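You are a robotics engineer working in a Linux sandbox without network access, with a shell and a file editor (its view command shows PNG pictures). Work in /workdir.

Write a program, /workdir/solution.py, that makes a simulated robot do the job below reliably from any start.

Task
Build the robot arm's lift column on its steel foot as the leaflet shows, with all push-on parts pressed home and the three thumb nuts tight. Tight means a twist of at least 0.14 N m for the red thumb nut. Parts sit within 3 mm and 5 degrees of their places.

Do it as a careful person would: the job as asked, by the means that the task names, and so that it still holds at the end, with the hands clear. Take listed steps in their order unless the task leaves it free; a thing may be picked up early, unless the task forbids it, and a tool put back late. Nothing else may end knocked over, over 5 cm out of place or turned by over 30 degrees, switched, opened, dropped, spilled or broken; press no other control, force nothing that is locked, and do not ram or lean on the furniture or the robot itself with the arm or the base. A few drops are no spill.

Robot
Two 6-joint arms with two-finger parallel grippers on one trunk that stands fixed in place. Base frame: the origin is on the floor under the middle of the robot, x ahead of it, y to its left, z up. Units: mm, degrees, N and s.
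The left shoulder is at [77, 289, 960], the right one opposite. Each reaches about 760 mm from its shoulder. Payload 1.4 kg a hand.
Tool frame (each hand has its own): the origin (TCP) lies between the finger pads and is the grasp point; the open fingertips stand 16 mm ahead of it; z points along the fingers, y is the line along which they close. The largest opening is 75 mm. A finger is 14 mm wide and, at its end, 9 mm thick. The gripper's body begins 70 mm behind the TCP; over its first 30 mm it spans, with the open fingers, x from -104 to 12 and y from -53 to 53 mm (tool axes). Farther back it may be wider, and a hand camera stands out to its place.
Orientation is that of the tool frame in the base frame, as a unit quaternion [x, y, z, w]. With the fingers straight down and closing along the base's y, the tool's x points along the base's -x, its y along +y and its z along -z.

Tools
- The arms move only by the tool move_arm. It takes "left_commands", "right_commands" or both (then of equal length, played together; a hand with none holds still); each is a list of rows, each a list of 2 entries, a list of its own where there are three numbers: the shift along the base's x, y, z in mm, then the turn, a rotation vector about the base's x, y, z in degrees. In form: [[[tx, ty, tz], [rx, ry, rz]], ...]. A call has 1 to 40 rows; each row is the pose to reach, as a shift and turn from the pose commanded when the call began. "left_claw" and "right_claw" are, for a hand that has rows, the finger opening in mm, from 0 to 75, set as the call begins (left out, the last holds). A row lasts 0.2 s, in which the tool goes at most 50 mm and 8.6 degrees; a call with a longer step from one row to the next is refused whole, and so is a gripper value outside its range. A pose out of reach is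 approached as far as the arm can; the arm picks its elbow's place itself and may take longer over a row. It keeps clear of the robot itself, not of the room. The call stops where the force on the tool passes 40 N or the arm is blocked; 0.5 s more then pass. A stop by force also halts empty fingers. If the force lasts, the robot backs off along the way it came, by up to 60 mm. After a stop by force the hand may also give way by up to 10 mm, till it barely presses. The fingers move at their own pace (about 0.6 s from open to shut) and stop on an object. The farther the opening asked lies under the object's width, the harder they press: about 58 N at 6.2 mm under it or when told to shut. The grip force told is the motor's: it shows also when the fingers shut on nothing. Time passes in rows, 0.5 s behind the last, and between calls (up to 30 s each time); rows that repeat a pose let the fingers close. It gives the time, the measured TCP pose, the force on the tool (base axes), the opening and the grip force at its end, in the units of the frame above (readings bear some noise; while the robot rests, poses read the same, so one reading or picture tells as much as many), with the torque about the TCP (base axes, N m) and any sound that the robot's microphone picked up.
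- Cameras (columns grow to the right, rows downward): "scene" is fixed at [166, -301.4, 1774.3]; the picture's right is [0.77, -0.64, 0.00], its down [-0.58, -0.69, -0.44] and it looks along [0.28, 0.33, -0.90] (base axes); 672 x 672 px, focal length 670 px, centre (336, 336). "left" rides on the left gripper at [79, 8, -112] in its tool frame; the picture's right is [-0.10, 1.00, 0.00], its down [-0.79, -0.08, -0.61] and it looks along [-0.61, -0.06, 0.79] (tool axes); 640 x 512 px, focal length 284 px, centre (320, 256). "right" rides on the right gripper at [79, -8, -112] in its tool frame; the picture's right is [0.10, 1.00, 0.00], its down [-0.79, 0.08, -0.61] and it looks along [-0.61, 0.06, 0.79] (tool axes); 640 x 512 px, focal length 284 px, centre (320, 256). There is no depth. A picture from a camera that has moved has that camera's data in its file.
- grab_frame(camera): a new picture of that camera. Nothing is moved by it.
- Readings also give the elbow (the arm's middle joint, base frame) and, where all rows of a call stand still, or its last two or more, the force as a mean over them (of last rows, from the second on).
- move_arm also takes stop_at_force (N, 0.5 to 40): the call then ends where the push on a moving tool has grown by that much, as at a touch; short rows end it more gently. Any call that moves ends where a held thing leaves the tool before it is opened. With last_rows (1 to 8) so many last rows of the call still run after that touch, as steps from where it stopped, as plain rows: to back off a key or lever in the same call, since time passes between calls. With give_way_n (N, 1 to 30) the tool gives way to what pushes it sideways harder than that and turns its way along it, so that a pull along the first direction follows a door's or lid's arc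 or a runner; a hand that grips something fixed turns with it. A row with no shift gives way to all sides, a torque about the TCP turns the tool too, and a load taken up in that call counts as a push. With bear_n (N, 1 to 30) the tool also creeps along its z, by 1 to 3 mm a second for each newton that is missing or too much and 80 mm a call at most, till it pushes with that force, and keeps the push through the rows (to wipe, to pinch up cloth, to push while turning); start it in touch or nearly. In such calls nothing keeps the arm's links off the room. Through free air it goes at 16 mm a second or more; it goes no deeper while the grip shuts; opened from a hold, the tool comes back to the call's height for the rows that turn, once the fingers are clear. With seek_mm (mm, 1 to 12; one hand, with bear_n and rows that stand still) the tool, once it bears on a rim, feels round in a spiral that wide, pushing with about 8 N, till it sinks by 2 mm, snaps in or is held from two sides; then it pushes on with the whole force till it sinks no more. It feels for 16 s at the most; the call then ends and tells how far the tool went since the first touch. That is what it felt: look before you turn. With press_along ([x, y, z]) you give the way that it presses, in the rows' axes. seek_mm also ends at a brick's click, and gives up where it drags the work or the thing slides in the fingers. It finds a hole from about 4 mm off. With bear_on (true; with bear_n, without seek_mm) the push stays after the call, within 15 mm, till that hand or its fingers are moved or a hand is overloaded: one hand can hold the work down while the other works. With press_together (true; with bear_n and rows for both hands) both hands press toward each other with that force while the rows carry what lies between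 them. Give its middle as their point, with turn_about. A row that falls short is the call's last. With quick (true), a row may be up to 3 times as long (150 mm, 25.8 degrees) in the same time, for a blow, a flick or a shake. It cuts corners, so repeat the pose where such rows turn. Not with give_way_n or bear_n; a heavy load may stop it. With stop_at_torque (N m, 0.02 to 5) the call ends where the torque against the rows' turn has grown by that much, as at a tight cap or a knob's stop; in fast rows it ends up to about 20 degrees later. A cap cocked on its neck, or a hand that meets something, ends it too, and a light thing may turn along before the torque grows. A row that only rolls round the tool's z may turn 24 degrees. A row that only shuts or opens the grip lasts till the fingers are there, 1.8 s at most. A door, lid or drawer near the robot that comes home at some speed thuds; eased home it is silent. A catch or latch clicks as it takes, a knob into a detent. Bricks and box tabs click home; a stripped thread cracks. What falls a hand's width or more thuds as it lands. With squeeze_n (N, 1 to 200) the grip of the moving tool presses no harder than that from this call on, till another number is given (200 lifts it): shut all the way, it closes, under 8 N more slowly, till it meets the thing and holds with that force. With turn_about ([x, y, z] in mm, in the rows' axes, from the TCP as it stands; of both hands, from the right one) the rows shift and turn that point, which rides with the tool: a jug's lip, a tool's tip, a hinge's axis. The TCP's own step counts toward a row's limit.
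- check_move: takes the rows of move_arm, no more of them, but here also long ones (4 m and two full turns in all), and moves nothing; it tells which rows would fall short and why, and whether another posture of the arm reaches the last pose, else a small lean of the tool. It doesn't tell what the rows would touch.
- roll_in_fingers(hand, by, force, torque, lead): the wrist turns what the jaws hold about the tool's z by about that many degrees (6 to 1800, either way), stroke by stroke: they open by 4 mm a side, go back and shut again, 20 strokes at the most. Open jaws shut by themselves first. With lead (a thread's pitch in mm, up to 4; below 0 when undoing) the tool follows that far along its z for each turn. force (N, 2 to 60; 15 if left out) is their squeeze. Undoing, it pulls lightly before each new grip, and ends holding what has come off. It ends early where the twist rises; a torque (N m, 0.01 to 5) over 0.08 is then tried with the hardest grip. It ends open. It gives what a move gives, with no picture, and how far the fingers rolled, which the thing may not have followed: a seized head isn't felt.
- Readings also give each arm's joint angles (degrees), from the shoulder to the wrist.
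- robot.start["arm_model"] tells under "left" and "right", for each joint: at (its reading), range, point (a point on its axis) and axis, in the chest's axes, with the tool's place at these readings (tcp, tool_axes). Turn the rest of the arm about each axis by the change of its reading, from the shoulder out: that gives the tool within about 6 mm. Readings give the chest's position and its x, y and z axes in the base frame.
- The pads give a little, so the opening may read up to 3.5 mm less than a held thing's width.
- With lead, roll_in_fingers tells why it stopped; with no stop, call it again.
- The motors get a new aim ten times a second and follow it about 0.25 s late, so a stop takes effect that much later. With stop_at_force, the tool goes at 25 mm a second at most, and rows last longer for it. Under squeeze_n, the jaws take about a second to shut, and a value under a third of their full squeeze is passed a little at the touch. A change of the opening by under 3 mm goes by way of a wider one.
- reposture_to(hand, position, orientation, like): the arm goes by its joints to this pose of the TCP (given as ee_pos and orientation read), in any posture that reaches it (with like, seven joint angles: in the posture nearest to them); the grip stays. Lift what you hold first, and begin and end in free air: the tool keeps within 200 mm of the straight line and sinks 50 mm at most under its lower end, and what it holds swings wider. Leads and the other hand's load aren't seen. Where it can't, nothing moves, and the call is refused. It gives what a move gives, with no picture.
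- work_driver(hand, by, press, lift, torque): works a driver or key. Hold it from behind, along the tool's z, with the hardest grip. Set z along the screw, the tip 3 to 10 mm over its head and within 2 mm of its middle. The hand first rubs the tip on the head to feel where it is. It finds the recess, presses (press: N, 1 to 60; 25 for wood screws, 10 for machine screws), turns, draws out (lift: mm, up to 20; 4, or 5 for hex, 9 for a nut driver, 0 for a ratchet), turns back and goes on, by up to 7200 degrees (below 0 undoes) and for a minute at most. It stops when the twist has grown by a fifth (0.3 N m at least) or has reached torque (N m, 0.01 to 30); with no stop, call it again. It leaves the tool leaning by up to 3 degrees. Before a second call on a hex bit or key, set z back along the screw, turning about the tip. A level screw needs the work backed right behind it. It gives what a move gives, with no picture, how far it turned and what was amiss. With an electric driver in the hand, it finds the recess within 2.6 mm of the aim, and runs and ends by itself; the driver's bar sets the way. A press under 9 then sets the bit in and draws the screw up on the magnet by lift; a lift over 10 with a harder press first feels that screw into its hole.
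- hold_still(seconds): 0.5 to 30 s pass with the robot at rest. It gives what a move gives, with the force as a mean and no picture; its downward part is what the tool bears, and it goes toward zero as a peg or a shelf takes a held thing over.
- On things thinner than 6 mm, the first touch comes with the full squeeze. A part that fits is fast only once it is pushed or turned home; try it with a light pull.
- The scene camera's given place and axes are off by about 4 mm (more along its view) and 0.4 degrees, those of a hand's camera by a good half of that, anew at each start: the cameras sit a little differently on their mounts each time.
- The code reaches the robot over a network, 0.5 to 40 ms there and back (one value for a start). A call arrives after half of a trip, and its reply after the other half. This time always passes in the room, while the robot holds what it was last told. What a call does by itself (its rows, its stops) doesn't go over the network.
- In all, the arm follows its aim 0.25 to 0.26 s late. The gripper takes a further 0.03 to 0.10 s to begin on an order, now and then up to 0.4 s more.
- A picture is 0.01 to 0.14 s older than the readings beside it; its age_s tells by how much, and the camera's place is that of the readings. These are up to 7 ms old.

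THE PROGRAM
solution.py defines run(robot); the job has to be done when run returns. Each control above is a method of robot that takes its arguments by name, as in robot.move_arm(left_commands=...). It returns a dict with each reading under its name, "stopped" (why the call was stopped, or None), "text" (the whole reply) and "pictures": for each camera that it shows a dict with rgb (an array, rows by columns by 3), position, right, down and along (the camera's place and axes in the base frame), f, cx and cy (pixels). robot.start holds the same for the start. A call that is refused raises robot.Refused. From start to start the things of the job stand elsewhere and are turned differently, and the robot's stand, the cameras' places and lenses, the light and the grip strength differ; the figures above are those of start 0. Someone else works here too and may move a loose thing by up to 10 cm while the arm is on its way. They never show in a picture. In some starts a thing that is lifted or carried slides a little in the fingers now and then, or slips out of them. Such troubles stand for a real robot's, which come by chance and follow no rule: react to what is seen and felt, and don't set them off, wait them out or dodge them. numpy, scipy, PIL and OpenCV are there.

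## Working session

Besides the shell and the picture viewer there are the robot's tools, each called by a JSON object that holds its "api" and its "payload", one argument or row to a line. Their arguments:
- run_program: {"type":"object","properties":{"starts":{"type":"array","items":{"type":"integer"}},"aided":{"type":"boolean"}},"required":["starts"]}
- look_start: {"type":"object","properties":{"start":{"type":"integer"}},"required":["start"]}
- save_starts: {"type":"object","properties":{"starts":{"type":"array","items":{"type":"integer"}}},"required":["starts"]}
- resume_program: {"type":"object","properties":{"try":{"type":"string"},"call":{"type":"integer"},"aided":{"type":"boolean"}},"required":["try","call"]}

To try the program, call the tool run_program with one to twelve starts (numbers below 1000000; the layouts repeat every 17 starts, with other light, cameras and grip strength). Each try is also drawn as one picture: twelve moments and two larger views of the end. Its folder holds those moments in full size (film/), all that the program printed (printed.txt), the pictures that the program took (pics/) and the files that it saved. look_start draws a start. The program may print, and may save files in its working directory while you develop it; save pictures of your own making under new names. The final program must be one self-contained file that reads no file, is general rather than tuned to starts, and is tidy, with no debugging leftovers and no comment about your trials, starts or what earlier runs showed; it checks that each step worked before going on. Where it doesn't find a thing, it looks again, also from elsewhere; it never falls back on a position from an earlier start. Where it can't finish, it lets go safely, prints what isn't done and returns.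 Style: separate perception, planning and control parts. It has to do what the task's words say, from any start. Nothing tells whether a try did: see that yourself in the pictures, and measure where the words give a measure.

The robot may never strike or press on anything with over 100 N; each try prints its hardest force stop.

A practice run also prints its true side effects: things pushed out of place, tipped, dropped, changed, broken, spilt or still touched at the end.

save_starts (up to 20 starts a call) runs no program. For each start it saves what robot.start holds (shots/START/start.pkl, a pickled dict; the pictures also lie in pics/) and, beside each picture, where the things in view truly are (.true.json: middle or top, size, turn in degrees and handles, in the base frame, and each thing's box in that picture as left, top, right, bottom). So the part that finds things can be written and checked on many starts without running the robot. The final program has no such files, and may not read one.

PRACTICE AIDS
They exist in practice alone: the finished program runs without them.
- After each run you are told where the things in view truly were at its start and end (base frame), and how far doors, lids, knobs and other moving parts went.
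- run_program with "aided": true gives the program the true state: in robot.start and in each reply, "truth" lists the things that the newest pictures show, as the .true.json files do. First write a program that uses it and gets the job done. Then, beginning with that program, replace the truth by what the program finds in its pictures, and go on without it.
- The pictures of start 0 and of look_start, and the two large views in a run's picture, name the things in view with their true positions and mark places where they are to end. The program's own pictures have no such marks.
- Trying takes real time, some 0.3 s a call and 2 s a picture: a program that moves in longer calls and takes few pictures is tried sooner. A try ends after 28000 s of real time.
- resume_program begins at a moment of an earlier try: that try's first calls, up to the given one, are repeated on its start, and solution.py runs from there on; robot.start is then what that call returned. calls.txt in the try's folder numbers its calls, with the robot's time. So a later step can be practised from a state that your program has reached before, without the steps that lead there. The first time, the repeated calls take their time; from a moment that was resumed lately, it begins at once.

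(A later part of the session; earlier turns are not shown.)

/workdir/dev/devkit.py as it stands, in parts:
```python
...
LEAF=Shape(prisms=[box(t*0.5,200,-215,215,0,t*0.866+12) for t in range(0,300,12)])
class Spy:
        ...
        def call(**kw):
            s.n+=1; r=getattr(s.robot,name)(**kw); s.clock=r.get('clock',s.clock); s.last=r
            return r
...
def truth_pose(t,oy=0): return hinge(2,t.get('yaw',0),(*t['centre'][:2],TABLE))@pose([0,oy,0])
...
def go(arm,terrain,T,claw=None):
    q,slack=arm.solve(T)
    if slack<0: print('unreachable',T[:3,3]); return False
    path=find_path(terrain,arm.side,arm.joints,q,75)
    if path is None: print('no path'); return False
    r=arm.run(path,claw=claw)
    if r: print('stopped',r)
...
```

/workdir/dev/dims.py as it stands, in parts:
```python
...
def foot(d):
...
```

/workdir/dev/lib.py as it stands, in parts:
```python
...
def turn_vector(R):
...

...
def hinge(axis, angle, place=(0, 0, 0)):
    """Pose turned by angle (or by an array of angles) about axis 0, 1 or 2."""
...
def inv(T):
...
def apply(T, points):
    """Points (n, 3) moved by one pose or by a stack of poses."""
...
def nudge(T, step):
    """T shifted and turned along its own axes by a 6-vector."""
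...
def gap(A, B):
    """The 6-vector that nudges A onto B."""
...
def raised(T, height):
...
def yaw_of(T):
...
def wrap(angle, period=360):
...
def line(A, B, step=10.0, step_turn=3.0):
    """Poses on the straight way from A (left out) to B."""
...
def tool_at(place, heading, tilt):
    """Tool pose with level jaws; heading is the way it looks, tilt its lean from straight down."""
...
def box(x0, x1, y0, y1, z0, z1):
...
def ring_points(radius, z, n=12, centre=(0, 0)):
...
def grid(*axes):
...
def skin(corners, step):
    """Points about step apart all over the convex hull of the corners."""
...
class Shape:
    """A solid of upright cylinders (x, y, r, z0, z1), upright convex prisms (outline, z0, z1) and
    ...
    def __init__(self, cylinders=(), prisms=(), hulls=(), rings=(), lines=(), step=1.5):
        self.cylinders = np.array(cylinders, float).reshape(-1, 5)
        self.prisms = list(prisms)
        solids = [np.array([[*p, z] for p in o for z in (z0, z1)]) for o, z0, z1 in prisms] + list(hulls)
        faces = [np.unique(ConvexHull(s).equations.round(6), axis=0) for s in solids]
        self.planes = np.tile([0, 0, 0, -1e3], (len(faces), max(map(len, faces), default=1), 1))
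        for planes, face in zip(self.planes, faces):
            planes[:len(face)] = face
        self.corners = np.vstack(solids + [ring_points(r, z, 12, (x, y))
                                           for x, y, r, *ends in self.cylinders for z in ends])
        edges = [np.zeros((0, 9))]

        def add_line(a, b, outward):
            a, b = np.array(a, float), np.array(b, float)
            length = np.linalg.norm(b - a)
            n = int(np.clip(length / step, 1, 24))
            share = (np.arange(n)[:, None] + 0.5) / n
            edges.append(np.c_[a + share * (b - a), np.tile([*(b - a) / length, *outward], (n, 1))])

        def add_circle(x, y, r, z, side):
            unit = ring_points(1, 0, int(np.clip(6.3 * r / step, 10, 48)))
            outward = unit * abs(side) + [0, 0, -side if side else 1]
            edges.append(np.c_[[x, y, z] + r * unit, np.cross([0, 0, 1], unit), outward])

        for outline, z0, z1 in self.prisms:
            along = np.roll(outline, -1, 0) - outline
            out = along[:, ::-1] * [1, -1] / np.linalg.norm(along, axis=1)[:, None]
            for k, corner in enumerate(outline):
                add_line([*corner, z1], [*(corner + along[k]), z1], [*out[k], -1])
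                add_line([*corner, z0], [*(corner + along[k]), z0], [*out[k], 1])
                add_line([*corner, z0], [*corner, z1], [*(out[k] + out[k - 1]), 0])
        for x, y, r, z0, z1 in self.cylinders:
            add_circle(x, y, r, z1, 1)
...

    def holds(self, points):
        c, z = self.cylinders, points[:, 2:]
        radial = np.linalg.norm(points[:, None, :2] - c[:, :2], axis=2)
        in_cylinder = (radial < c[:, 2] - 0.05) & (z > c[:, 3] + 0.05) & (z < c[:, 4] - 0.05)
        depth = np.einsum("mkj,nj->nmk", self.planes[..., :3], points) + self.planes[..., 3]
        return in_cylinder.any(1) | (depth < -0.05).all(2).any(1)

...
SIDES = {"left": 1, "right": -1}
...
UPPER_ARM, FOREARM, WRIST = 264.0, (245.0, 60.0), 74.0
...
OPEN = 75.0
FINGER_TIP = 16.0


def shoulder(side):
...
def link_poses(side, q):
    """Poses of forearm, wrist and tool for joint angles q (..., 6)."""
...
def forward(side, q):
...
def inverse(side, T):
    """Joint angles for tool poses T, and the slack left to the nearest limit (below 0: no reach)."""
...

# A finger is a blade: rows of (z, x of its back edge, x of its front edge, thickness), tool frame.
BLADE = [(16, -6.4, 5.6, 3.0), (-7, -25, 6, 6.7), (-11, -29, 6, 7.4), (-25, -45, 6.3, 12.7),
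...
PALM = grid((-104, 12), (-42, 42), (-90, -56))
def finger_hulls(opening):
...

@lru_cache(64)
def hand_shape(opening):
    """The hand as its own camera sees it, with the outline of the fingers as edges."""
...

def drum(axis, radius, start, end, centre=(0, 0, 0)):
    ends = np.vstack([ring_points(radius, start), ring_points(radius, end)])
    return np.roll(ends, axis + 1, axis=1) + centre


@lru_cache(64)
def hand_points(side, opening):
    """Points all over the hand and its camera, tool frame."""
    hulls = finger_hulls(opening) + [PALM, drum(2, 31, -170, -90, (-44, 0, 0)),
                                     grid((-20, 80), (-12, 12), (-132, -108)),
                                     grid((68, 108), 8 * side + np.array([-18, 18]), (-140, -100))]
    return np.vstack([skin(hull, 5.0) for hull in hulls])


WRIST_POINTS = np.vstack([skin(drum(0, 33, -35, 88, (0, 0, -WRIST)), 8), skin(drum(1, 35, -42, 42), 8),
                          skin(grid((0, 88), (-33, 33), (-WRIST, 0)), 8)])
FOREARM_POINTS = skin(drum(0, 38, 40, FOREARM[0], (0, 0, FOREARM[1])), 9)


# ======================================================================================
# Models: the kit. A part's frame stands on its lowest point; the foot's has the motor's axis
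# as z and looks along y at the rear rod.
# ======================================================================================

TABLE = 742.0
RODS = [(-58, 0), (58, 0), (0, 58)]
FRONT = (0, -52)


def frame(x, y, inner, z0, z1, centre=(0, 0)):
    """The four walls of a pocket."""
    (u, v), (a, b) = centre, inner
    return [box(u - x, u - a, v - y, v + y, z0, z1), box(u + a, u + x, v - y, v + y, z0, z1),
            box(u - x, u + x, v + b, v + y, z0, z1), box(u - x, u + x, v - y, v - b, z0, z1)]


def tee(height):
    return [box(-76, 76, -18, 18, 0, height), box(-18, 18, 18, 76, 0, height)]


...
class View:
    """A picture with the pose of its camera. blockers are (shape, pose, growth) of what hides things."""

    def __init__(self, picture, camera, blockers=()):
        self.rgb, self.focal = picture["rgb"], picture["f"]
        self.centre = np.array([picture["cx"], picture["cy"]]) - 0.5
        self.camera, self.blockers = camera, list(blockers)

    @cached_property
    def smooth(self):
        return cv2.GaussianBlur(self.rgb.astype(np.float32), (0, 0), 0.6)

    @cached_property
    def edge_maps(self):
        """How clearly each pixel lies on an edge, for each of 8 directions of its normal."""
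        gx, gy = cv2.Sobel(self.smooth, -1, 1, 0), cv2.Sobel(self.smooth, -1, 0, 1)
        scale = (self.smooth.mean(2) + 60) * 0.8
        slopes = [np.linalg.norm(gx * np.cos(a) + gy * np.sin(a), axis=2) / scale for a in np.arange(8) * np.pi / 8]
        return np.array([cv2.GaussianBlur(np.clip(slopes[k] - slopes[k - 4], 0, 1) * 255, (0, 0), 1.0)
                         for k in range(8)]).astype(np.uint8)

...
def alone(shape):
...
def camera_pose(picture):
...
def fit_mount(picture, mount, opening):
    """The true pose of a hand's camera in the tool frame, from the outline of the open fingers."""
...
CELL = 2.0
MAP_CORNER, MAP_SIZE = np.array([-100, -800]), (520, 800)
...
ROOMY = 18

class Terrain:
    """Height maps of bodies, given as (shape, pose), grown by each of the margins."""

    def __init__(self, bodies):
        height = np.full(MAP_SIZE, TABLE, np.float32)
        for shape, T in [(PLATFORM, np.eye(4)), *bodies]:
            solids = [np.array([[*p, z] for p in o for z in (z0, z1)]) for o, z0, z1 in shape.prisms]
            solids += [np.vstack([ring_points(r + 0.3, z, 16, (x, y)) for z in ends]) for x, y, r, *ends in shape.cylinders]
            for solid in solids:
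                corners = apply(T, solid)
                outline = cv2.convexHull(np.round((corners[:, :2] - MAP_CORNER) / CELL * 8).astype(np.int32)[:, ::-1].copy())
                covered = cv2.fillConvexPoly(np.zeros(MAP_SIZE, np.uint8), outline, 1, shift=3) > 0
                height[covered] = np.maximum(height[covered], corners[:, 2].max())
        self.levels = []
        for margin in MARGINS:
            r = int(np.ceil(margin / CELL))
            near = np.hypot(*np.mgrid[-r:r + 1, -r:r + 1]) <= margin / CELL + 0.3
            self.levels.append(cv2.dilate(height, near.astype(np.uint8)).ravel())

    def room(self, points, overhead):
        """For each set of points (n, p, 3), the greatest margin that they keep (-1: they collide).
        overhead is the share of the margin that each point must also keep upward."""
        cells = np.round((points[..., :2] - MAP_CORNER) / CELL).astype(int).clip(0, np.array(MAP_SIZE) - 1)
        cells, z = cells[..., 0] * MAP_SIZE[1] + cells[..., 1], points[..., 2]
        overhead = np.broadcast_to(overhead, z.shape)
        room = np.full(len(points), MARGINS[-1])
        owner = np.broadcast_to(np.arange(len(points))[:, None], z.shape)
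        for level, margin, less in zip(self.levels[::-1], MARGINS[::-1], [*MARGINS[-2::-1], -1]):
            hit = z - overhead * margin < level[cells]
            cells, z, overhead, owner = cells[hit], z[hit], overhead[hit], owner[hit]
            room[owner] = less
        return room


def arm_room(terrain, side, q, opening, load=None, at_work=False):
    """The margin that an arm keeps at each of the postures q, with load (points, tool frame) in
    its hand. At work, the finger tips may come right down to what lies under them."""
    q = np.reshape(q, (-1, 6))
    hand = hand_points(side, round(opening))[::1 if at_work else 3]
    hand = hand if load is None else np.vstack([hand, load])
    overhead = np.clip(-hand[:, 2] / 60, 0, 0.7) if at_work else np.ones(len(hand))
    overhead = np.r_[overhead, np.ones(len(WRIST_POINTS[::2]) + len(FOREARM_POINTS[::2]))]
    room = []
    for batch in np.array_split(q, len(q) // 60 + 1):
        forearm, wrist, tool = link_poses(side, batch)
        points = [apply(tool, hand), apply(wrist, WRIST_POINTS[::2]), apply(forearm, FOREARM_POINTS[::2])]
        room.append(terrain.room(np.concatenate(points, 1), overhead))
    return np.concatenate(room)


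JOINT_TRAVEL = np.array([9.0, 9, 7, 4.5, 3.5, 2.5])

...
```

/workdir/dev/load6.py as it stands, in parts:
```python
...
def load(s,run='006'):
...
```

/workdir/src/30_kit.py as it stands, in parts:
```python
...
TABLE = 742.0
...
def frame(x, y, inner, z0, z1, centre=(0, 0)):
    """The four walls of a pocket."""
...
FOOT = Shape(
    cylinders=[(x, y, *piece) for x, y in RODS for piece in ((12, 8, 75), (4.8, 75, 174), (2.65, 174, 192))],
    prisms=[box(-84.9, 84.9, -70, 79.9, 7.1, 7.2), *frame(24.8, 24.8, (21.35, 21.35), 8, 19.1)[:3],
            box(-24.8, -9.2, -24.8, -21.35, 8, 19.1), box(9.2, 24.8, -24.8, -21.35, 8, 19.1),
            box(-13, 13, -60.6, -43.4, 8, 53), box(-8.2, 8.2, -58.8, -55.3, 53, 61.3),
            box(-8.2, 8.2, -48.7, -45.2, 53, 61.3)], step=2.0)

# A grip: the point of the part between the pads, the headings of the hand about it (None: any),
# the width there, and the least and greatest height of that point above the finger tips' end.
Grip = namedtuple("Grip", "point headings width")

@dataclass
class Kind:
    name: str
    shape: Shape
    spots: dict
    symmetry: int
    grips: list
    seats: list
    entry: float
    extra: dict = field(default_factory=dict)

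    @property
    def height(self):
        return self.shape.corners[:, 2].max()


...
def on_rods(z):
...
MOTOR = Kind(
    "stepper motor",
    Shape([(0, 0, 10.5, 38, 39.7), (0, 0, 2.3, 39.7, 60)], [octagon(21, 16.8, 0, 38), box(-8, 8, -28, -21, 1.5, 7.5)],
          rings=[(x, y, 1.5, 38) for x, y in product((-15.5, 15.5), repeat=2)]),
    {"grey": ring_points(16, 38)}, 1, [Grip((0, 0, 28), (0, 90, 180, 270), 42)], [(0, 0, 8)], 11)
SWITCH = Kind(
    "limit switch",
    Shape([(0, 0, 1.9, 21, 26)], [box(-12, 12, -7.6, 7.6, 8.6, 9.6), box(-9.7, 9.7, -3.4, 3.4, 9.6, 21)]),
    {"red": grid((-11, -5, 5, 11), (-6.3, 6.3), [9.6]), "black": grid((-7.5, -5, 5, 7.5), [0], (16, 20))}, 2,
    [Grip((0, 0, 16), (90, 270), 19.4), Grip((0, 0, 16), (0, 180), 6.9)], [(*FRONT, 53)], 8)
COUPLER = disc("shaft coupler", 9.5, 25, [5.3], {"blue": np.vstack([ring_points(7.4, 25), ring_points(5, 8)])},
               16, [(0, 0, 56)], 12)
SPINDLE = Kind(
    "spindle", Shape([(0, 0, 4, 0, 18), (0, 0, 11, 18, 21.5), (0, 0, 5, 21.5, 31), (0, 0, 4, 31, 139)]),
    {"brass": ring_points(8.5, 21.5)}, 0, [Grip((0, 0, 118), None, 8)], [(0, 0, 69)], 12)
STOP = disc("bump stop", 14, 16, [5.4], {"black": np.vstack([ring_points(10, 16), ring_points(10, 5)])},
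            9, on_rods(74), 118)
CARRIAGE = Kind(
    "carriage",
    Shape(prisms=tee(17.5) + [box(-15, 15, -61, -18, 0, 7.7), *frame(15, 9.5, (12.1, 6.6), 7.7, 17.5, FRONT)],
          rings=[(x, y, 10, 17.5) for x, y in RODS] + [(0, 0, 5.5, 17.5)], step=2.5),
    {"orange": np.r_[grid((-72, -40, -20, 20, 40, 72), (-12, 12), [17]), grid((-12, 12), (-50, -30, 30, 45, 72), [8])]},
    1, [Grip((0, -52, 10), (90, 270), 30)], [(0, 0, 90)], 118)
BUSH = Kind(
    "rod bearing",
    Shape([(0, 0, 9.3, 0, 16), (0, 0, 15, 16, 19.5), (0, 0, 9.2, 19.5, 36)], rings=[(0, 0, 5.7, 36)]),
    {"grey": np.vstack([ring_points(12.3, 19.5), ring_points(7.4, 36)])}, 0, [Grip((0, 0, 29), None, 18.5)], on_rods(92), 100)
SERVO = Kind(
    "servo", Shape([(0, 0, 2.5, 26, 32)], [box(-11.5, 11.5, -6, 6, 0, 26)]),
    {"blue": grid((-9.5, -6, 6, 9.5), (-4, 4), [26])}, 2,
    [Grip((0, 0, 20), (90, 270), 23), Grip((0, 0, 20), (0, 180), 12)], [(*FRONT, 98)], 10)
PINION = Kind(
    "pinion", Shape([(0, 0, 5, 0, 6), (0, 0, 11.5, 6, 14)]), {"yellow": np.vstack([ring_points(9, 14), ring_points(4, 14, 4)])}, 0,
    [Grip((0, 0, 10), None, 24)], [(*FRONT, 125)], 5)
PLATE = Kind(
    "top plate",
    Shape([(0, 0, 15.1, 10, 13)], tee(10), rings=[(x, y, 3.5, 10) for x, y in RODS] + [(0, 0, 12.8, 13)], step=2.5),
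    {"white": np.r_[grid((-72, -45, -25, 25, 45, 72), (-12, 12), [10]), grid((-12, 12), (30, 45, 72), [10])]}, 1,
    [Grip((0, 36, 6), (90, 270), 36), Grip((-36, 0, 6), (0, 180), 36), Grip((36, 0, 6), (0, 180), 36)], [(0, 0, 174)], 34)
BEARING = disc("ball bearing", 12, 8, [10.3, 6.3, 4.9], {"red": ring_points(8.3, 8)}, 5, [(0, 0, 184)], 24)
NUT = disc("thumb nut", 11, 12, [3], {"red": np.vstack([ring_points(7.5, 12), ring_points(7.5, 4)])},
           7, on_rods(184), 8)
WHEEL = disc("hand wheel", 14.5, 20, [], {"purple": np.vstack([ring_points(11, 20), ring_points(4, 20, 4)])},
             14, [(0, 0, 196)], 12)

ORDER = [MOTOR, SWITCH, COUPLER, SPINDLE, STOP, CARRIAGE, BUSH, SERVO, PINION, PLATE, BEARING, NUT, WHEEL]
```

```bash
cd /workdir/src; python - <<'E'
s=open('20_robot.py').read()
s=s.replace('''# A finger is a blade''','''def sag(side, q):
    """How far the links' own weight bends each joint beyond its motor, in degrees."""
    forearm, wrist, tool = link_poses(side, np.asarray(q)[..., None, :] + np.eye(7, 6) * 0.01)
    masses = ((0.8, tool, (-32, 0, -105)), (0.45, wrist, (25, 0, -55)), (1.8, forearm, (78, 0, 28)))
    energy = sum(9.81e-3 * mass * (link[..., 2, :] @ [*centre, 1]) for mass, link, centre in masses)
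    return (energy[..., 6:] - energy[..., :6]) / np.radians(0.01) * JOINT_GIVE


# A finger is a blade''')
s=s.replace("FINGER_TIP = 16.0\n","JOINT_GIVE = np.array([0, 0.03, 0.02, 0.62, 0.85, 0])\nBASE_PLAY = 0.12\n")
a=s.index('@lru_cache(64)\ndef hand_shape')
s=s[:a]+'''def drum(axis, radius, start, end, centre=(0, 0, 0)):
    ends = np.vstack([ring_points(radius, start), ring_points(radius, end)])
    return np.roll(ends, axis + 1, axis=1) + centre


def camera_hulls(side):
    return [grid((-20, 80), (-12, 12), (-132, -108)), grid((68, 108), 8 * side + np.array([-18, 18]), (-140, -100))]


@lru_cache(128)
def hand_shape(opening, side=0):
    """The hand with the outline of its fingers as edges; given a side, with its camera too."""
    lines = []
    for sign in (-1, 1):
        back = [(4.5, 0.1, 16), (-6.4, 0.2, 16), (-25.3, 0.6, -7), (-45, 2.6, -25)]
        front = [(5.6, 3, 15), (6, 7.4, -11.3), (6.4, 14.7, -29.8), (7, 22.3, -49.6)]
        for chain in [back, front] + [[(5.6, 0.7, 16), (5.6, 1.3, 16)]] * 3:
            chain = [(x, sign * (opening / 2 + y), z) for x, y, z in chain]
            lines += zip(chain, chain[1:])
    return Shape(hulls=finger_hulls(opening) + [PALM, HAND_MOTOR] + camera_hulls(side) * abs(side), lines=lines)


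@lru_cache(128)
def hand_points(side, opening):
    """Points all over the hand and its camera, tool frame."""
    return np.vstack([skin(hull, 5.0) for hull in finger_hulls(opening) + [PALM, HAND_MOTOR] + camera_hulls(side)])


HAND_MOTOR = drum(2, 31, -170, -90, (-44, 0, 0))
WRIST_POINTS = np.vstack([skin(drum(0, 33, -35, 88, (0, 0, -WRIST)), 11), skin(drum(1, 35, -42, 42), 11),
                          skin(grid((0, 88), (-33, 33), (-WRIST, 0)), 11)])
FOREARM_POINTS = skin(drum(0, 38, 0, FOREARM[0], (0, 0, FOREARM[1])), 12)


def arm_points(side, q, hand):
    """Points all over an arm at postures q, given those of its hand."""
    forearm, wrist, tool = link_poses(side, q)
    return np.concatenate([apply(tool, hand), apply(wrist, WRIST_POINTS), apply(forearm, FOREARM_POINTS)], -2)
'''
open('20_robot.py','w').write(s)

s=open('10_geometry.py').read()
s=s.replace('''        self.prisms = list(prisms)
        solids = [np.array([[*p, z] for p in o for z in (z0, z1)]) for o, z0, z1 in prisms] + list(hulls)
''','''        solids = [np.array([[*p, z] for p in o for z in (z0, z1)]) for o, z0, z1 in prisms] + list(hulls)
''').replace('''        self.corners = np.vstack(solids + [ring_points(r, z, 12, (x, y))
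                                           for x, y, r, *ends in self.cylinders for z in ends])
''','''        self.pieces = solids + [np.vstack([ring_points(r, z, 16, (x, y)) for z in ends])
                                for x, y, r, *ends in self.cylinders]
''').replace("in self.prisms:","in prisms:").replace('''    def holds(self''','''    @cached_property
    def surface(self):
        return np.vstack([skin(piece, 6.0) for piece in self.pieces])

    def holds(self''')
open('10_geometry.py','w').write(s)

s=open('30_kit.py').read()
s=s.replace("self.shape.corners[:, 2].max()","np.vstack(self.shape.pieces)[:, 2].max()")
for a,b in (("(0, 0, 28)","(0, 0, 17)"),("(0, 0, 16), (90","(0, 0, 11.5), (90"),("(0, 0, 16), (0,","(0, 0, 11.5), (0,"),("               16, [(0, 0, 56)]","               8, [(0, 0, 56)]"),
            ("(0, 0, 118)","(0, 0, 95)"),("            9, on_rods(74)","            2.5, on_rods(75)"),("(0, -52, 10)","(0, -50, 2.5)"),("[(0, 0, 90)]","[(0, 0, 91)]"),("(0, 0, 29)","(0, 0, 22)"),("on_rods(92)","on_rods(93)"),
            ("(0, 0, 20), (90","(0, 0, 13), (90"),("(0, 0, 20), (0,","(0, 0, 13), (0,"),("FRONT, 98","FRONT, 99"),("Grip((0, 0, 10), None, 24)","Grip((0, 0, 3), None, 24)"),("FRONT, 125","FRONT, 126"),
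            ("36, 6)","38, 2)"),("36, 0, 6)","38, 0, 2)"),("}, 5, [(0, 0, 184)]","}, 2, [(0, 0, 184)]"),("           7, on_rods(184)","           2.5, on_rods(184)"),("             14, [(0, 0, 196)]","             7, [(0, 0, 196)]")):
    assert a in s,a
    s=s.replace(a,b)
s=s.replace('''# A grip: the point of the part between the pads, the headings of the hand about it (None: any),
# the width there, and the least and greatest height of that point above the finger tips' end.''','''# A grip: the point of the part that the finger tips come down to, the headings that the hand may
# have there (None: any), and the part's width between the pads.''')
open('30_kit.py','w').write(s)

s=open('50_terrain.py').read()
a=s.index('            solids = [np.array'); b=s.index('                corners = apply')
s=s[:a]+"            for solid in shape.pieces:\n"+s[b:]
s=s.replace("def __init__(self, bodies):","def __init__(self, bodies, points=np.zeros((0, 3))):")
s=s.replace('''        self.levels = []''','''        if len(points):
            tops = np.zeros(MAP_SIZE, np.float32)
            np.maximum.at(tops.ravel(), cell_of(points), points[:, 2].astype(np.float32))
            height = np.maximum(height, cv2.dilate(tops, np.ones((15, 15), np.uint8)))
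        self.levels = []''')
s=s.replace('''        cells = np.round((points[..., :2] - MAP_CORNER) / CELL).astype(int).clip(0, np.array(MAP_SIZE) - 1)
        cells, z = cells[..., 0] * MAP_SIZE[1] + cells[..., 1], points[..., 2]
''','''        cells, z = cell_of(points), points[..., 2]
''').replace('''class Terrain:
    """Height maps of bodies, given as (shape, pose), grown by each of the margins."""''','''def cell_of(points):
    x, y = (((points[..., k] - MAP_CORNER[k]) / CELL + 0.5).astype(np.int32).clip(0, MAP_SIZE[k] - 1) for k in (0, 1))
    return x * MAP_SIZE[1] + y


class Terrain:
    """Height maps of bodies, given as (shape, pose), and of further points, grown by each of the margins."""''')
a=s.index('    hand = hand if load is None'); b=s.index('JOINT_TRAVEL =')
s=s[:a]+'''    load = np.zeros((0, 3)) if load is None else load
    overhead = np.ones(len(hand) + len(load) + len(WRIST_POINTS) + len(FOREARM_POINTS))
    if at_work:
        overhead[:len(hand) + len(load)] = np.r_[np.clip(-hand[:, 2] / 60, 0, 0.7), np.zeros(len(load))]
    return np.concatenate([terrain.room(arm_points(side, batch, np.vstack([hand, load])), overhead)
                           for batch in np.array_split(q, len(q) // 40 + 1)])


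'''+s[b:]
s+='''

def way_out(terrain, arm, T, opening, load=None):
    """Postures on a straight line from the tool pose T out to where there is room to travel."""
    start = arm.solve(T[None])[0]
    if arm_room(terrain, arm.side, start, opening, load)[0] >= ROOMY:
        return start
    side = np.cross([0, 0, 1], T[:3, 1])
    best = (-np.inf, start)
    for back, across, up in ((0, 0, 1), (0.4, 0, 1), (1, 0, 1), (1, 0, 0.3), (-0.5, 0, 1), (-1, 0, 0.4),
                             (0.4, 0.5, 1), (0.4, -0.5, 1), (1, 0.5, 0.5), (1, -0.5, 0.5)):
        direction = back * side + across * T[:3, 1] + [0, 0, up]
        lengths = np.arange(0, 200, 7.0)
        q, slack = arm.solve(pose(lengths[:, None] * direction / np.linalg.norm(direction)) @ T)
        q = q[:max(1, np.argmax(np.r_[slack, -1] < 0.5))]
        open_air = arm_room(terrain, arm.side, q, opening, load)
        q = q[:np.argmax(open_air.clip(None, ROOMY)) + 1]
        room = arm_room(terrain, arm.side, q, opening, load, at_work=True)
        squeezed = (room[0] - room).clip(0)[room < 9].sum() + 30 * (room[1:] < 0).sum()
        merit = min(open_air.max(), ROOMY) - 1.5 * squeezed - 0.15 * len(q) - 0.5 * (room < 6).sum()
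        if merit > best[0]:
            best = (merit, q)
        if up == 1 and merit > ROOMY - 2.5:
            break
    return best[1]
'''
open('50_terrain.py','w').write(s)
E
cat > 45_calib.py <<'E'
def calibrate(arms, sightings, foot):
    """Fits the errors of both arms, and the foot's place, to sightings of the foot, given as
    (view, pose of the foot in the camera, information). Returns the foot's pose and the misfits."""
    n = len(ARM_ERROR_SPREAD)

    def predict(view, state, wobble=0):
        errors = state[n * arms.index(view.arm):][:n]
        camera = view.arm.true_pose(view.joints + wobble, view.play, errors) @ view.arm.mount(errors)
        return inv(camera) @ foot @ hinge(2, state[-1], (*state[-3:-1], 0))

    state = np.concatenate([arm.errors for arm in arms] + [np.zeros(3)])
    spread = np.r_[ARM_ERROR_SPREAD, ARM_ERROR_SPREAD, 50, 50, 10]
    terms = []
    for view, seen, information in sightings:
        wobbles = np.array([gap(predict(view, state), predict(view, state, w)) for w in np.eye(6) * 0.08])
        doubt = 3 * np.linalg.inv(information + np.eye(6) * 0.01) + wobbles.T @ wobbles
        terms.append((view, seen, np.linalg.inv(np.linalg.cholesky(doubt))))

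    def misfit(state):
        return np.concatenate([state / spread] + [weight @ gap(seen, predict(view, state)) for view, seen, weight in terms])

    state = least_squares(misfit, state, loss="soft_l1", f_scale=2.0, x_scale=spread, ftol=1e-4, max_nfev=25).x
    for k, arm in enumerate(arms):
        arm.errors = state[n * k:][:n]
    return foot @ hinge(2, state[-1], (*state[-3:-1], 0)), np.linalg.norm(misfit(state)[len(state):].reshape(-1, 6), axis=1)
E
cat >> 20_robot.py <<'E'


# An arm's errors: six joint offsets, a nudge of its base and a nudge of its camera.
ARM_ERROR_SPREAD = np.array([1, 0.7, 0.7, 2, 2, 2] + [8, 4, 2.5, 0.4, 0.7, 0.01] + [0.5, 0.5, 1, 0.15, 0.15, 0.15])
E
cat > 70_arm.py <<'E'
# ======================================================================================
# Control: the arms
# ======================================================================================

class Trouble(Exception):
    """A step didn't go as planned; it may be tried again."""


class Arm:
    """One arm. The robot reads and takes poses as its motors have them; this class converts
    between those and true poses by the calibrated errors."""

    def __init__(self, robot, name):
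        self.robot, self.name, self.side = robot, name, SIDES[name]
        self.errors = np.zeros(len(ARM_ERROR_SPREAD))
        self.reply = robot.start
        self.aim = self.read_pose
        self.play = 0
        self.load = None
        picture = robot.start["pictures"][name]
        self.read_mounts = [inv(self.read_pose) @ camera_pose(picture)]
        self.seen_mount = fit_mount(picture, self.read_mounts[0], round(self.opening))[0]

    def reading(self, what):
        return np.array(self.reply[f"{self.name}_{what}"])

    @property
    def read_pose(self):
        return pose(self.reading("ee_pos"), Rotation.from_quat(self.reading("orientation")).as_matrix())

    @property
    def opening(self):
        return float(self.reading("grip_width"))

    @property
    def pose(self):
        return self.true_pose(inverse(self.side, self.read_pose)[0], self.play, self.errors)

    @property
    def posture(self):
        return inverse(self.side, self.pose)[0]

    @property
    def cargo(self):
        """Points all over what the hand holds, tool frame."""
        return None if self.load is None else apply(self.load[1], self.load[0].surface)

    def mount(self, errors=None):
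        return nudge(self.seen_mount, (self.errors if errors is None else errors)[12:])

    def base_error(self, errors):
        base = pose(shoulder(self.side))
        return nudge(base, errors[6:12]) @ inv(base)

    def true_pose(self, motors, play, errors):
        links = motors + errors[:6] + sag(self.side, motors) - [BASE_PLAY * play, 0, 0, 0, 0, 0]
        return self.base_error(errors) @ forward(self.side, links)

    def motors_for(self, T):
        links, slack = inverse(self.side, inv(self.base_error(self.errors)) @ T)
        motors = links - self.errors[:6] - sag(self.side, links)
        return motors, np.minimum(slack + 5, inverse(self.side, forward(self.side, motors))[1])

    def solve(self, T):
        """The postures for true poses, as the planner sees them, and the slack left at each."""
        q, slack = inverse(self.side, T)
        return q, np.minimum(slack + 1.5, self.motors_for(T)[1])

    def take(self, reply):
        """Notes the reply to a call. Tells why the call was cut short, if it was."""
        self.reply = reply
        short = [str(value) for key, value in reply.items() if "out of reach" in key]
        if reply["stopped"] or short:
            self.aim = self.read_pose
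            return reply["stopped"] or short[0]
        return None

    def send(self, aims, claw=None, **options):
        """Runs through poses as the motors have them."""
        if claw is not None:
            options[f"{self.name}_claw"] = float(np.clip(claw, 0, OPEN))
        while len(aims):
            turns = turn_vector(aims[:40, :3, :3] @ self.aim[:3, :3].T)
            n = max(1, np.argmax(np.r_[np.linalg.norm(turns, axis=1), 180] > 165))
            rows = np.stack([aims[:n, :3, 3] - self.aim[:3, 3], turns[:n]], 1)
            self.aim, aims = aims[n - 1], aims[n:]
            cut = self.take(self.robot.move_arm(**{f"{self.name}_commands": rows.round(3).tolist()}, **options))
            if cut:
                return cut
        return None

    def run(self, poses, pace=35.0, keep_lag=False, **options):
        """Follows true poses at up to pace mm a row, easing in and out. With keep_lag, the
        present distance between aim and reading is taken to last."""
        here, aim = inverse(self.side, self.read_pose)[0], inverse(self.side, self.aim)[0]
        motors = self.motors_for(poses)[0]
        held = here[0] - BASE_PLAY * self.play
        for row in motors:
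            if abs(row[0] - held) > 0.03:
                self.play, held = np.sign(row[0] - held), row[0]
            row[0] += BASE_PLAY * self.play
        motors = np.vstack([aim, motors + keep_lag * (aim - here)])
        poses = forward(self.side, motors)
        shifts = np.linalg.norm(np.diff(poses[:, :3, 3], axis=0), axis=1)
        turns = np.linalg.norm(turn_vector(poses[1:, :3, :3] @ np.swapaxes(poses[:-1, :3, :3], 1, 2)), axis=1)
        rows = np.r_[0, np.cumsum(np.maximum(shifts, 5 * turns) / pace + 1e-6)]
        n = int(rows[-1]) + 1
        marks = (np.arange(1, n + 1) if n < 3 else np.r_[np.arange(0.5, n), n]) / n * rows[-1]
        return self.send(forward(self.side, np.stack([np.interp(marks, rows, q) for q in motors.T], 1)), **options)

    def slide(self, T, pace=12.0, keep_lag=True, **options):
        """Goes straight to the true pose T."""
        return self.run(line(self.pose, T), pace, keep_lag, **options)

    def settle(self, T, within=0.5, tries=2):
        """Makes up for what the soft joints fell short of T."""
        for _ in range(tries):
            error = gap(self.pose, T)
            if np.linalg.norm(error[:3]) < within and np.linalg.norm(error[3:]) < 0.5:
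                break
            self.slide(T, 6)

    def jaws(self, opening, **options):
        self.send(self.aim[None], opening, **options)

    def look(self):
        picture = self.robot.grab_frame(camera=self.name)["pictures"][self.name]
        view = View(picture, camera_pose(picture))
        view.arm, view.opening, view.play, view.read_camera = self, round(self.opening), self.play, view.camera
        if len(self.read_mounts) < 8:
            self.read_mounts.append(inv(self.read_pose) @ view.camera)
        return self.place_view(view)

    def place_view(self, view):
        """Sets a view's pose by the present calibration."""
        first = self.read_mounts[0]
        read_mount = nudge(first, np.mean([gap(first, other) for other in self.read_mounts], 0))
        view.joints = inverse(self.side, view.read_camera @ inv(read_mount))[0]
        view.set_tool(self.true_pose(view.joints, view.play, self.errors))
        return view
E
python - <<'E'
s=open('40_view.py').read()
s=s.replace('''    @cached_property
    def smooth''','''    def set_tool(self, tool):
        """Places a hand camera's view by the pose of its tool."""
        self.tool, self.camera = tool, tool @ self.arm.mount()
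        self.blockers[:1] = [(hand_shape(self.opening), tool, 1.2)]

    @cached_property
    def smooth''')
open('40_view.py','w').write(s)
E
cat > 55_grasps.py <<'E'
# ======================================================================================
# Planning: grasps
# ======================================================================================

TILTS = (-15, -8, 0, 8, 16, 24, 32, 39, 45, 51)
LIFT = 32.0
HOVER = 12.0
PICK_SPARE, RELEASE_SPARE = 18.0, 9.0


@dataclass(eq=False)
class Thing:
    """A loose part. For a round one, the yaw of its pose means nothing."""
    kind: Kind
    pose: np.ndarray


# hold: the tool's pose in the part's frame; pick_turn: the turn of that frame that makes it so on
# the table; goal: the part's pose where it is let go; drop: how far that is above its seat.
Plan = namedtuple("Plan", "merit arm grip tilt hold pick_turn goal drop")


def hold_pose(grip, heading, tilt):
    """The tool's pose in a part's frame, for a grip."""
    T = tool_at((0, 0, 0), heading, tilt)
    pad, *tips = apply(T, [(0, 0, 10), (-6.4, 0, 16), (5.6, 0, 16)])
    return pose(np.subtract(grip.point, [*pad[:2], min(tip[2] for tip in tips)])) @ T


def turns_of(kind):
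    """The turns about its axis that leave a part looking the same."""
    return np.arange(0, 360, 360 / (kind.symmetry or 30))


def rate(terrain, arm, tools, rises, opening):
    """How good each tool pose is for working there and at these heights above it (below 0: not at all)."""
    q, slack = arm.solve(raised(tools[:, None], np.asarray(rises, float)))
    slack, merit = slack.min(1), np.full(len(tools), -99.0)
    for k in np.flatnonzero(slack > 2):
        room = arm_room(terrain, arm.side, q[k, 0], opening, at_work=True)[0]
        if room >= 2:
            room = min(room, arm_room(terrain, arm.side, q[k, 1:], opening, at_work=True).min())
        if room >= 2:
            merit[k] = 20 - 30 / min(room, 13) - 16 / min(slack[k], 16) - 0.012 * np.abs(q[k, 0, 4:]).sum()
    return merit


def holds_of(kind):
    for grip in kind.grips:
        for heading, tilt in product(grip.headings or (0,), TILTS):
            yield grip, tilt, hold_pose(grip, heading, tilt)


def best_pick(terrain, arm, thing, grip, hold):
    """The best way to take a thing with a given hold: its merit and the turn of the thing's frame."""
    turns = turns_of(thing.kind)
    merit = rate(terrain, arm, thing.pose @ hinge(2, turns) @ hold, (0, 15, LIFT + 8), min(grip.width + PICK_SPARE, OPEN))
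    return merit.max(), turns[merit.argmax()]


def best_place(terrain, arm, kind, seat, grip, hold):
    """The best way to bring a part to its seat with a given hold: its merit, the part's pose
    there, and how far above that it has to be let go."""
    seats = seat @ hinge(2, turns_of(kind))
    top = kind.entry + HOVER + 3
    best = (-99, seat, 0)
    for drop in kind.drops:
        rises = np.linspace(drop, top, int((top - drop) / 25) + 2)
        merit = rate(terrain, arm, seats @ hold, rises, grip.width + RELEASE_SPARE) - 0.06 * drop
        if merit.max() > best[0]:
            best = (merit.max(), seats[merit.argmax()], drop)
        if merit.max() > 12:
            break
    return best


def plan_transfer(bench, arms, things, seat):
    """The best plan that brings one of these like things straight to the seat, with that thing."""
    kind, best = things[0].kind, (None, None)
    terrain = bench.terrain()
    places = []
    for arm, (grip, tilt, hold) in product(arms, holds_of(kind)):
        merit, goal, drop = best_place(terrain, arm, kind, seat, grip, hold)
        if merit > 0:
            places.append(Plan(merit - 0.05 * abs(tilt - 5), arm, grip, tilt, hold, 0, goal, drop))
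    places.sort(key=lambda plan: -plan.merit)
    for thing in things:
        terrain = bench.terrain(without=thing)
        for plan in places:
            if best[0] and plan.merit + 17 <= best[0].merit:
                break
            merit, pick_turn = best_pick(terrain, plan.arm, thing, plan.grip, plan.hold)
            if merit > 0 and (not best[0] or plan.merit + merit > best[0].merit):
                best = (plan._replace(merit=plan.merit + merit, pick_turn=pick_turn), thing)
    return (*best, places)
E
cat > 48_bench.py <<'E'
class Bench:
    """What is known of the work place: the foot, what is built on it, and what lies around."""

    def __init__(self, foot):
        self.foot = foot
        self.built = alone(FOOT)
        self.loose = []
        self.fixtures = []

    def bodies(self, without=None):
        return ([(shape, self.foot @ local) for shape, local in self.built] + self.fixtures
                + [(thing.kind.shape, thing.pose) for thing in self.loose if thing is not without])

    def terrain(self, without=None, points=np.zeros((0, 3))):
        return Terrain(self.bodies(without), points)
E
python - <<'E'
s=open('30_kit.py').read()
s=s.replace("    extra: dict = field(default_factory=dict)\n","    drops: tuple = (0,)\n").replace("on_rods(75), 118)","on_rods(75), 117, drops=(0, 15, 30, 45, 60, 75))").replace("on_rods(93), 100)","on_rods(93), 99, drops=(0, 10, 20, 35, 50))").replace("[(0, 0, 91)], 118)","[(0, 0, 91)], 118, drops=(0, 10, 25))")
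s=s.replace("@dataclass\n","@dataclass(eq=False)\n")
open('30_kit.py','w').write(s)
E
cd ../dev; python build.py; cat >> devkit.py <<'E'
NAMES={'stepper motor':(MOTOR,3.5),'orange carriage':(CARRIAGE,-7),'white top plate':(PLATE,-29),'blue micro servo':(SERVO,0),'limit switch module':(SWITCH,0),'red-sealed ball bearing':(BEARING,0),
 'black bump stop':(STOP,0),'blue shaft coupler':(COUPLER,0),'yellow pinion':(PINION,0),'flanged rod bearing':(BUSH,0),'threaded spindle':(SPINDLE,0),'purple hand wheel':(WHEEL,0),'red thumb nut':(NUT,0)}
def truth_bench(truth):
    tr={t['name']:t for t in truth}; b=Bench(truth_pose(tr['column foot'],-5)); sp=tr['threaded spindle']['centre']
    b.fixtures=[(LEAF,pose([sp[0]+66,sp[1]+60,TABLE])),(Shape([(0,0,8,0,22)],[box(-20,20,-27,27,0,4)]),pose([sp[0],sp[1],TABLE]))]
    for t in truth:
        if t['name'] in NAMES:
            k,oy=NAMES[t['name']]; b.loose.append(Thing(k,raised(truth_pose(t,oy),4*(k is SPINDLE))))
    return b
E
cat > t8.py <<'E'
from lib import *
import json
exec(open('devkit.py').read())
for s in map(int,sys.argv[1:]):
    d=pickle.load(open(f'../shots/{s}/start.pkl','rb')); R=type('R',(),{'start':d}); arms=[Arm(R,h) for h in SIDES]
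    b=truth_bench(json.load(open(f'../shots/{s}/pics/000_scene.true.json'))); print('start',s,b.foot[:2,3],round(yaw_of(b.foot))); t0=time.time()
    for kind in ORDER:
        for seat in kind.seats:
            things=[t for t in b.loose if t.kind is kind]; fake=not things
            if fake: things=[Thing(kind,pose([350,-200,TABLE]))]
            p,th,places=plan_transfer(b,arms,things,b.foot@pose(seat))
            hd=lambda T: round(wrap(yaw_of(T)-180))
            if p: print(f'  {kind.name[:8]}:{p.arm.name[0]} m{p.merit:.0f} t{p.tilt} h{hd(p.goal@p.hold)} d{p.drop}',end=';')
            else: print(f'  {kind.name[:8]}: NONE',[(q.arm.name[0],q.tilt,hd(q.goal@q.hold),round(q.merit)) for q in places[:2]],end=';')
            if not fake: b.loose.remove(th or things[0])
            b.built.append((kind.shape,pose(seat)))
    print(' time',round(time.time()-t0))
E
(python t8.py 0 2 5 > ../tmp/o1.txt 2>&1 &  python t8.py 3 9 11 > ../tmp/o2.txt 2>&1; wait); cat ../tmp/o1.txt ../tmp/o2.txt
```

```text
Traceback (most recent call last):
  File "/workdir/dev/t8.py", line 6, in <module>
    b=truth_bench(json.load(open(f'../shots/{s}/pics/000_scene.true.json'))); print('start',s,b.foot[:2,3],round(yaw_of(b.foot))); t0=time.time()
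  File "<string>", line 54, in truth_bench
TypeError: string indices must be integers, not 'str'
Traceback (most recent call last):
  File "/workdir/dev/t8.py", line 6, in <module>
    b=truth_bench(json.load(open(f'../shots/{s}/pics/000_scene.true.json'))); print('start',s,b.foot[:2,3],round(yaw_of(b.foot))); t0=time.time()
  File "<string>", line 54, in truth_bench
TypeError: string indices must be integers, not 'str'
```

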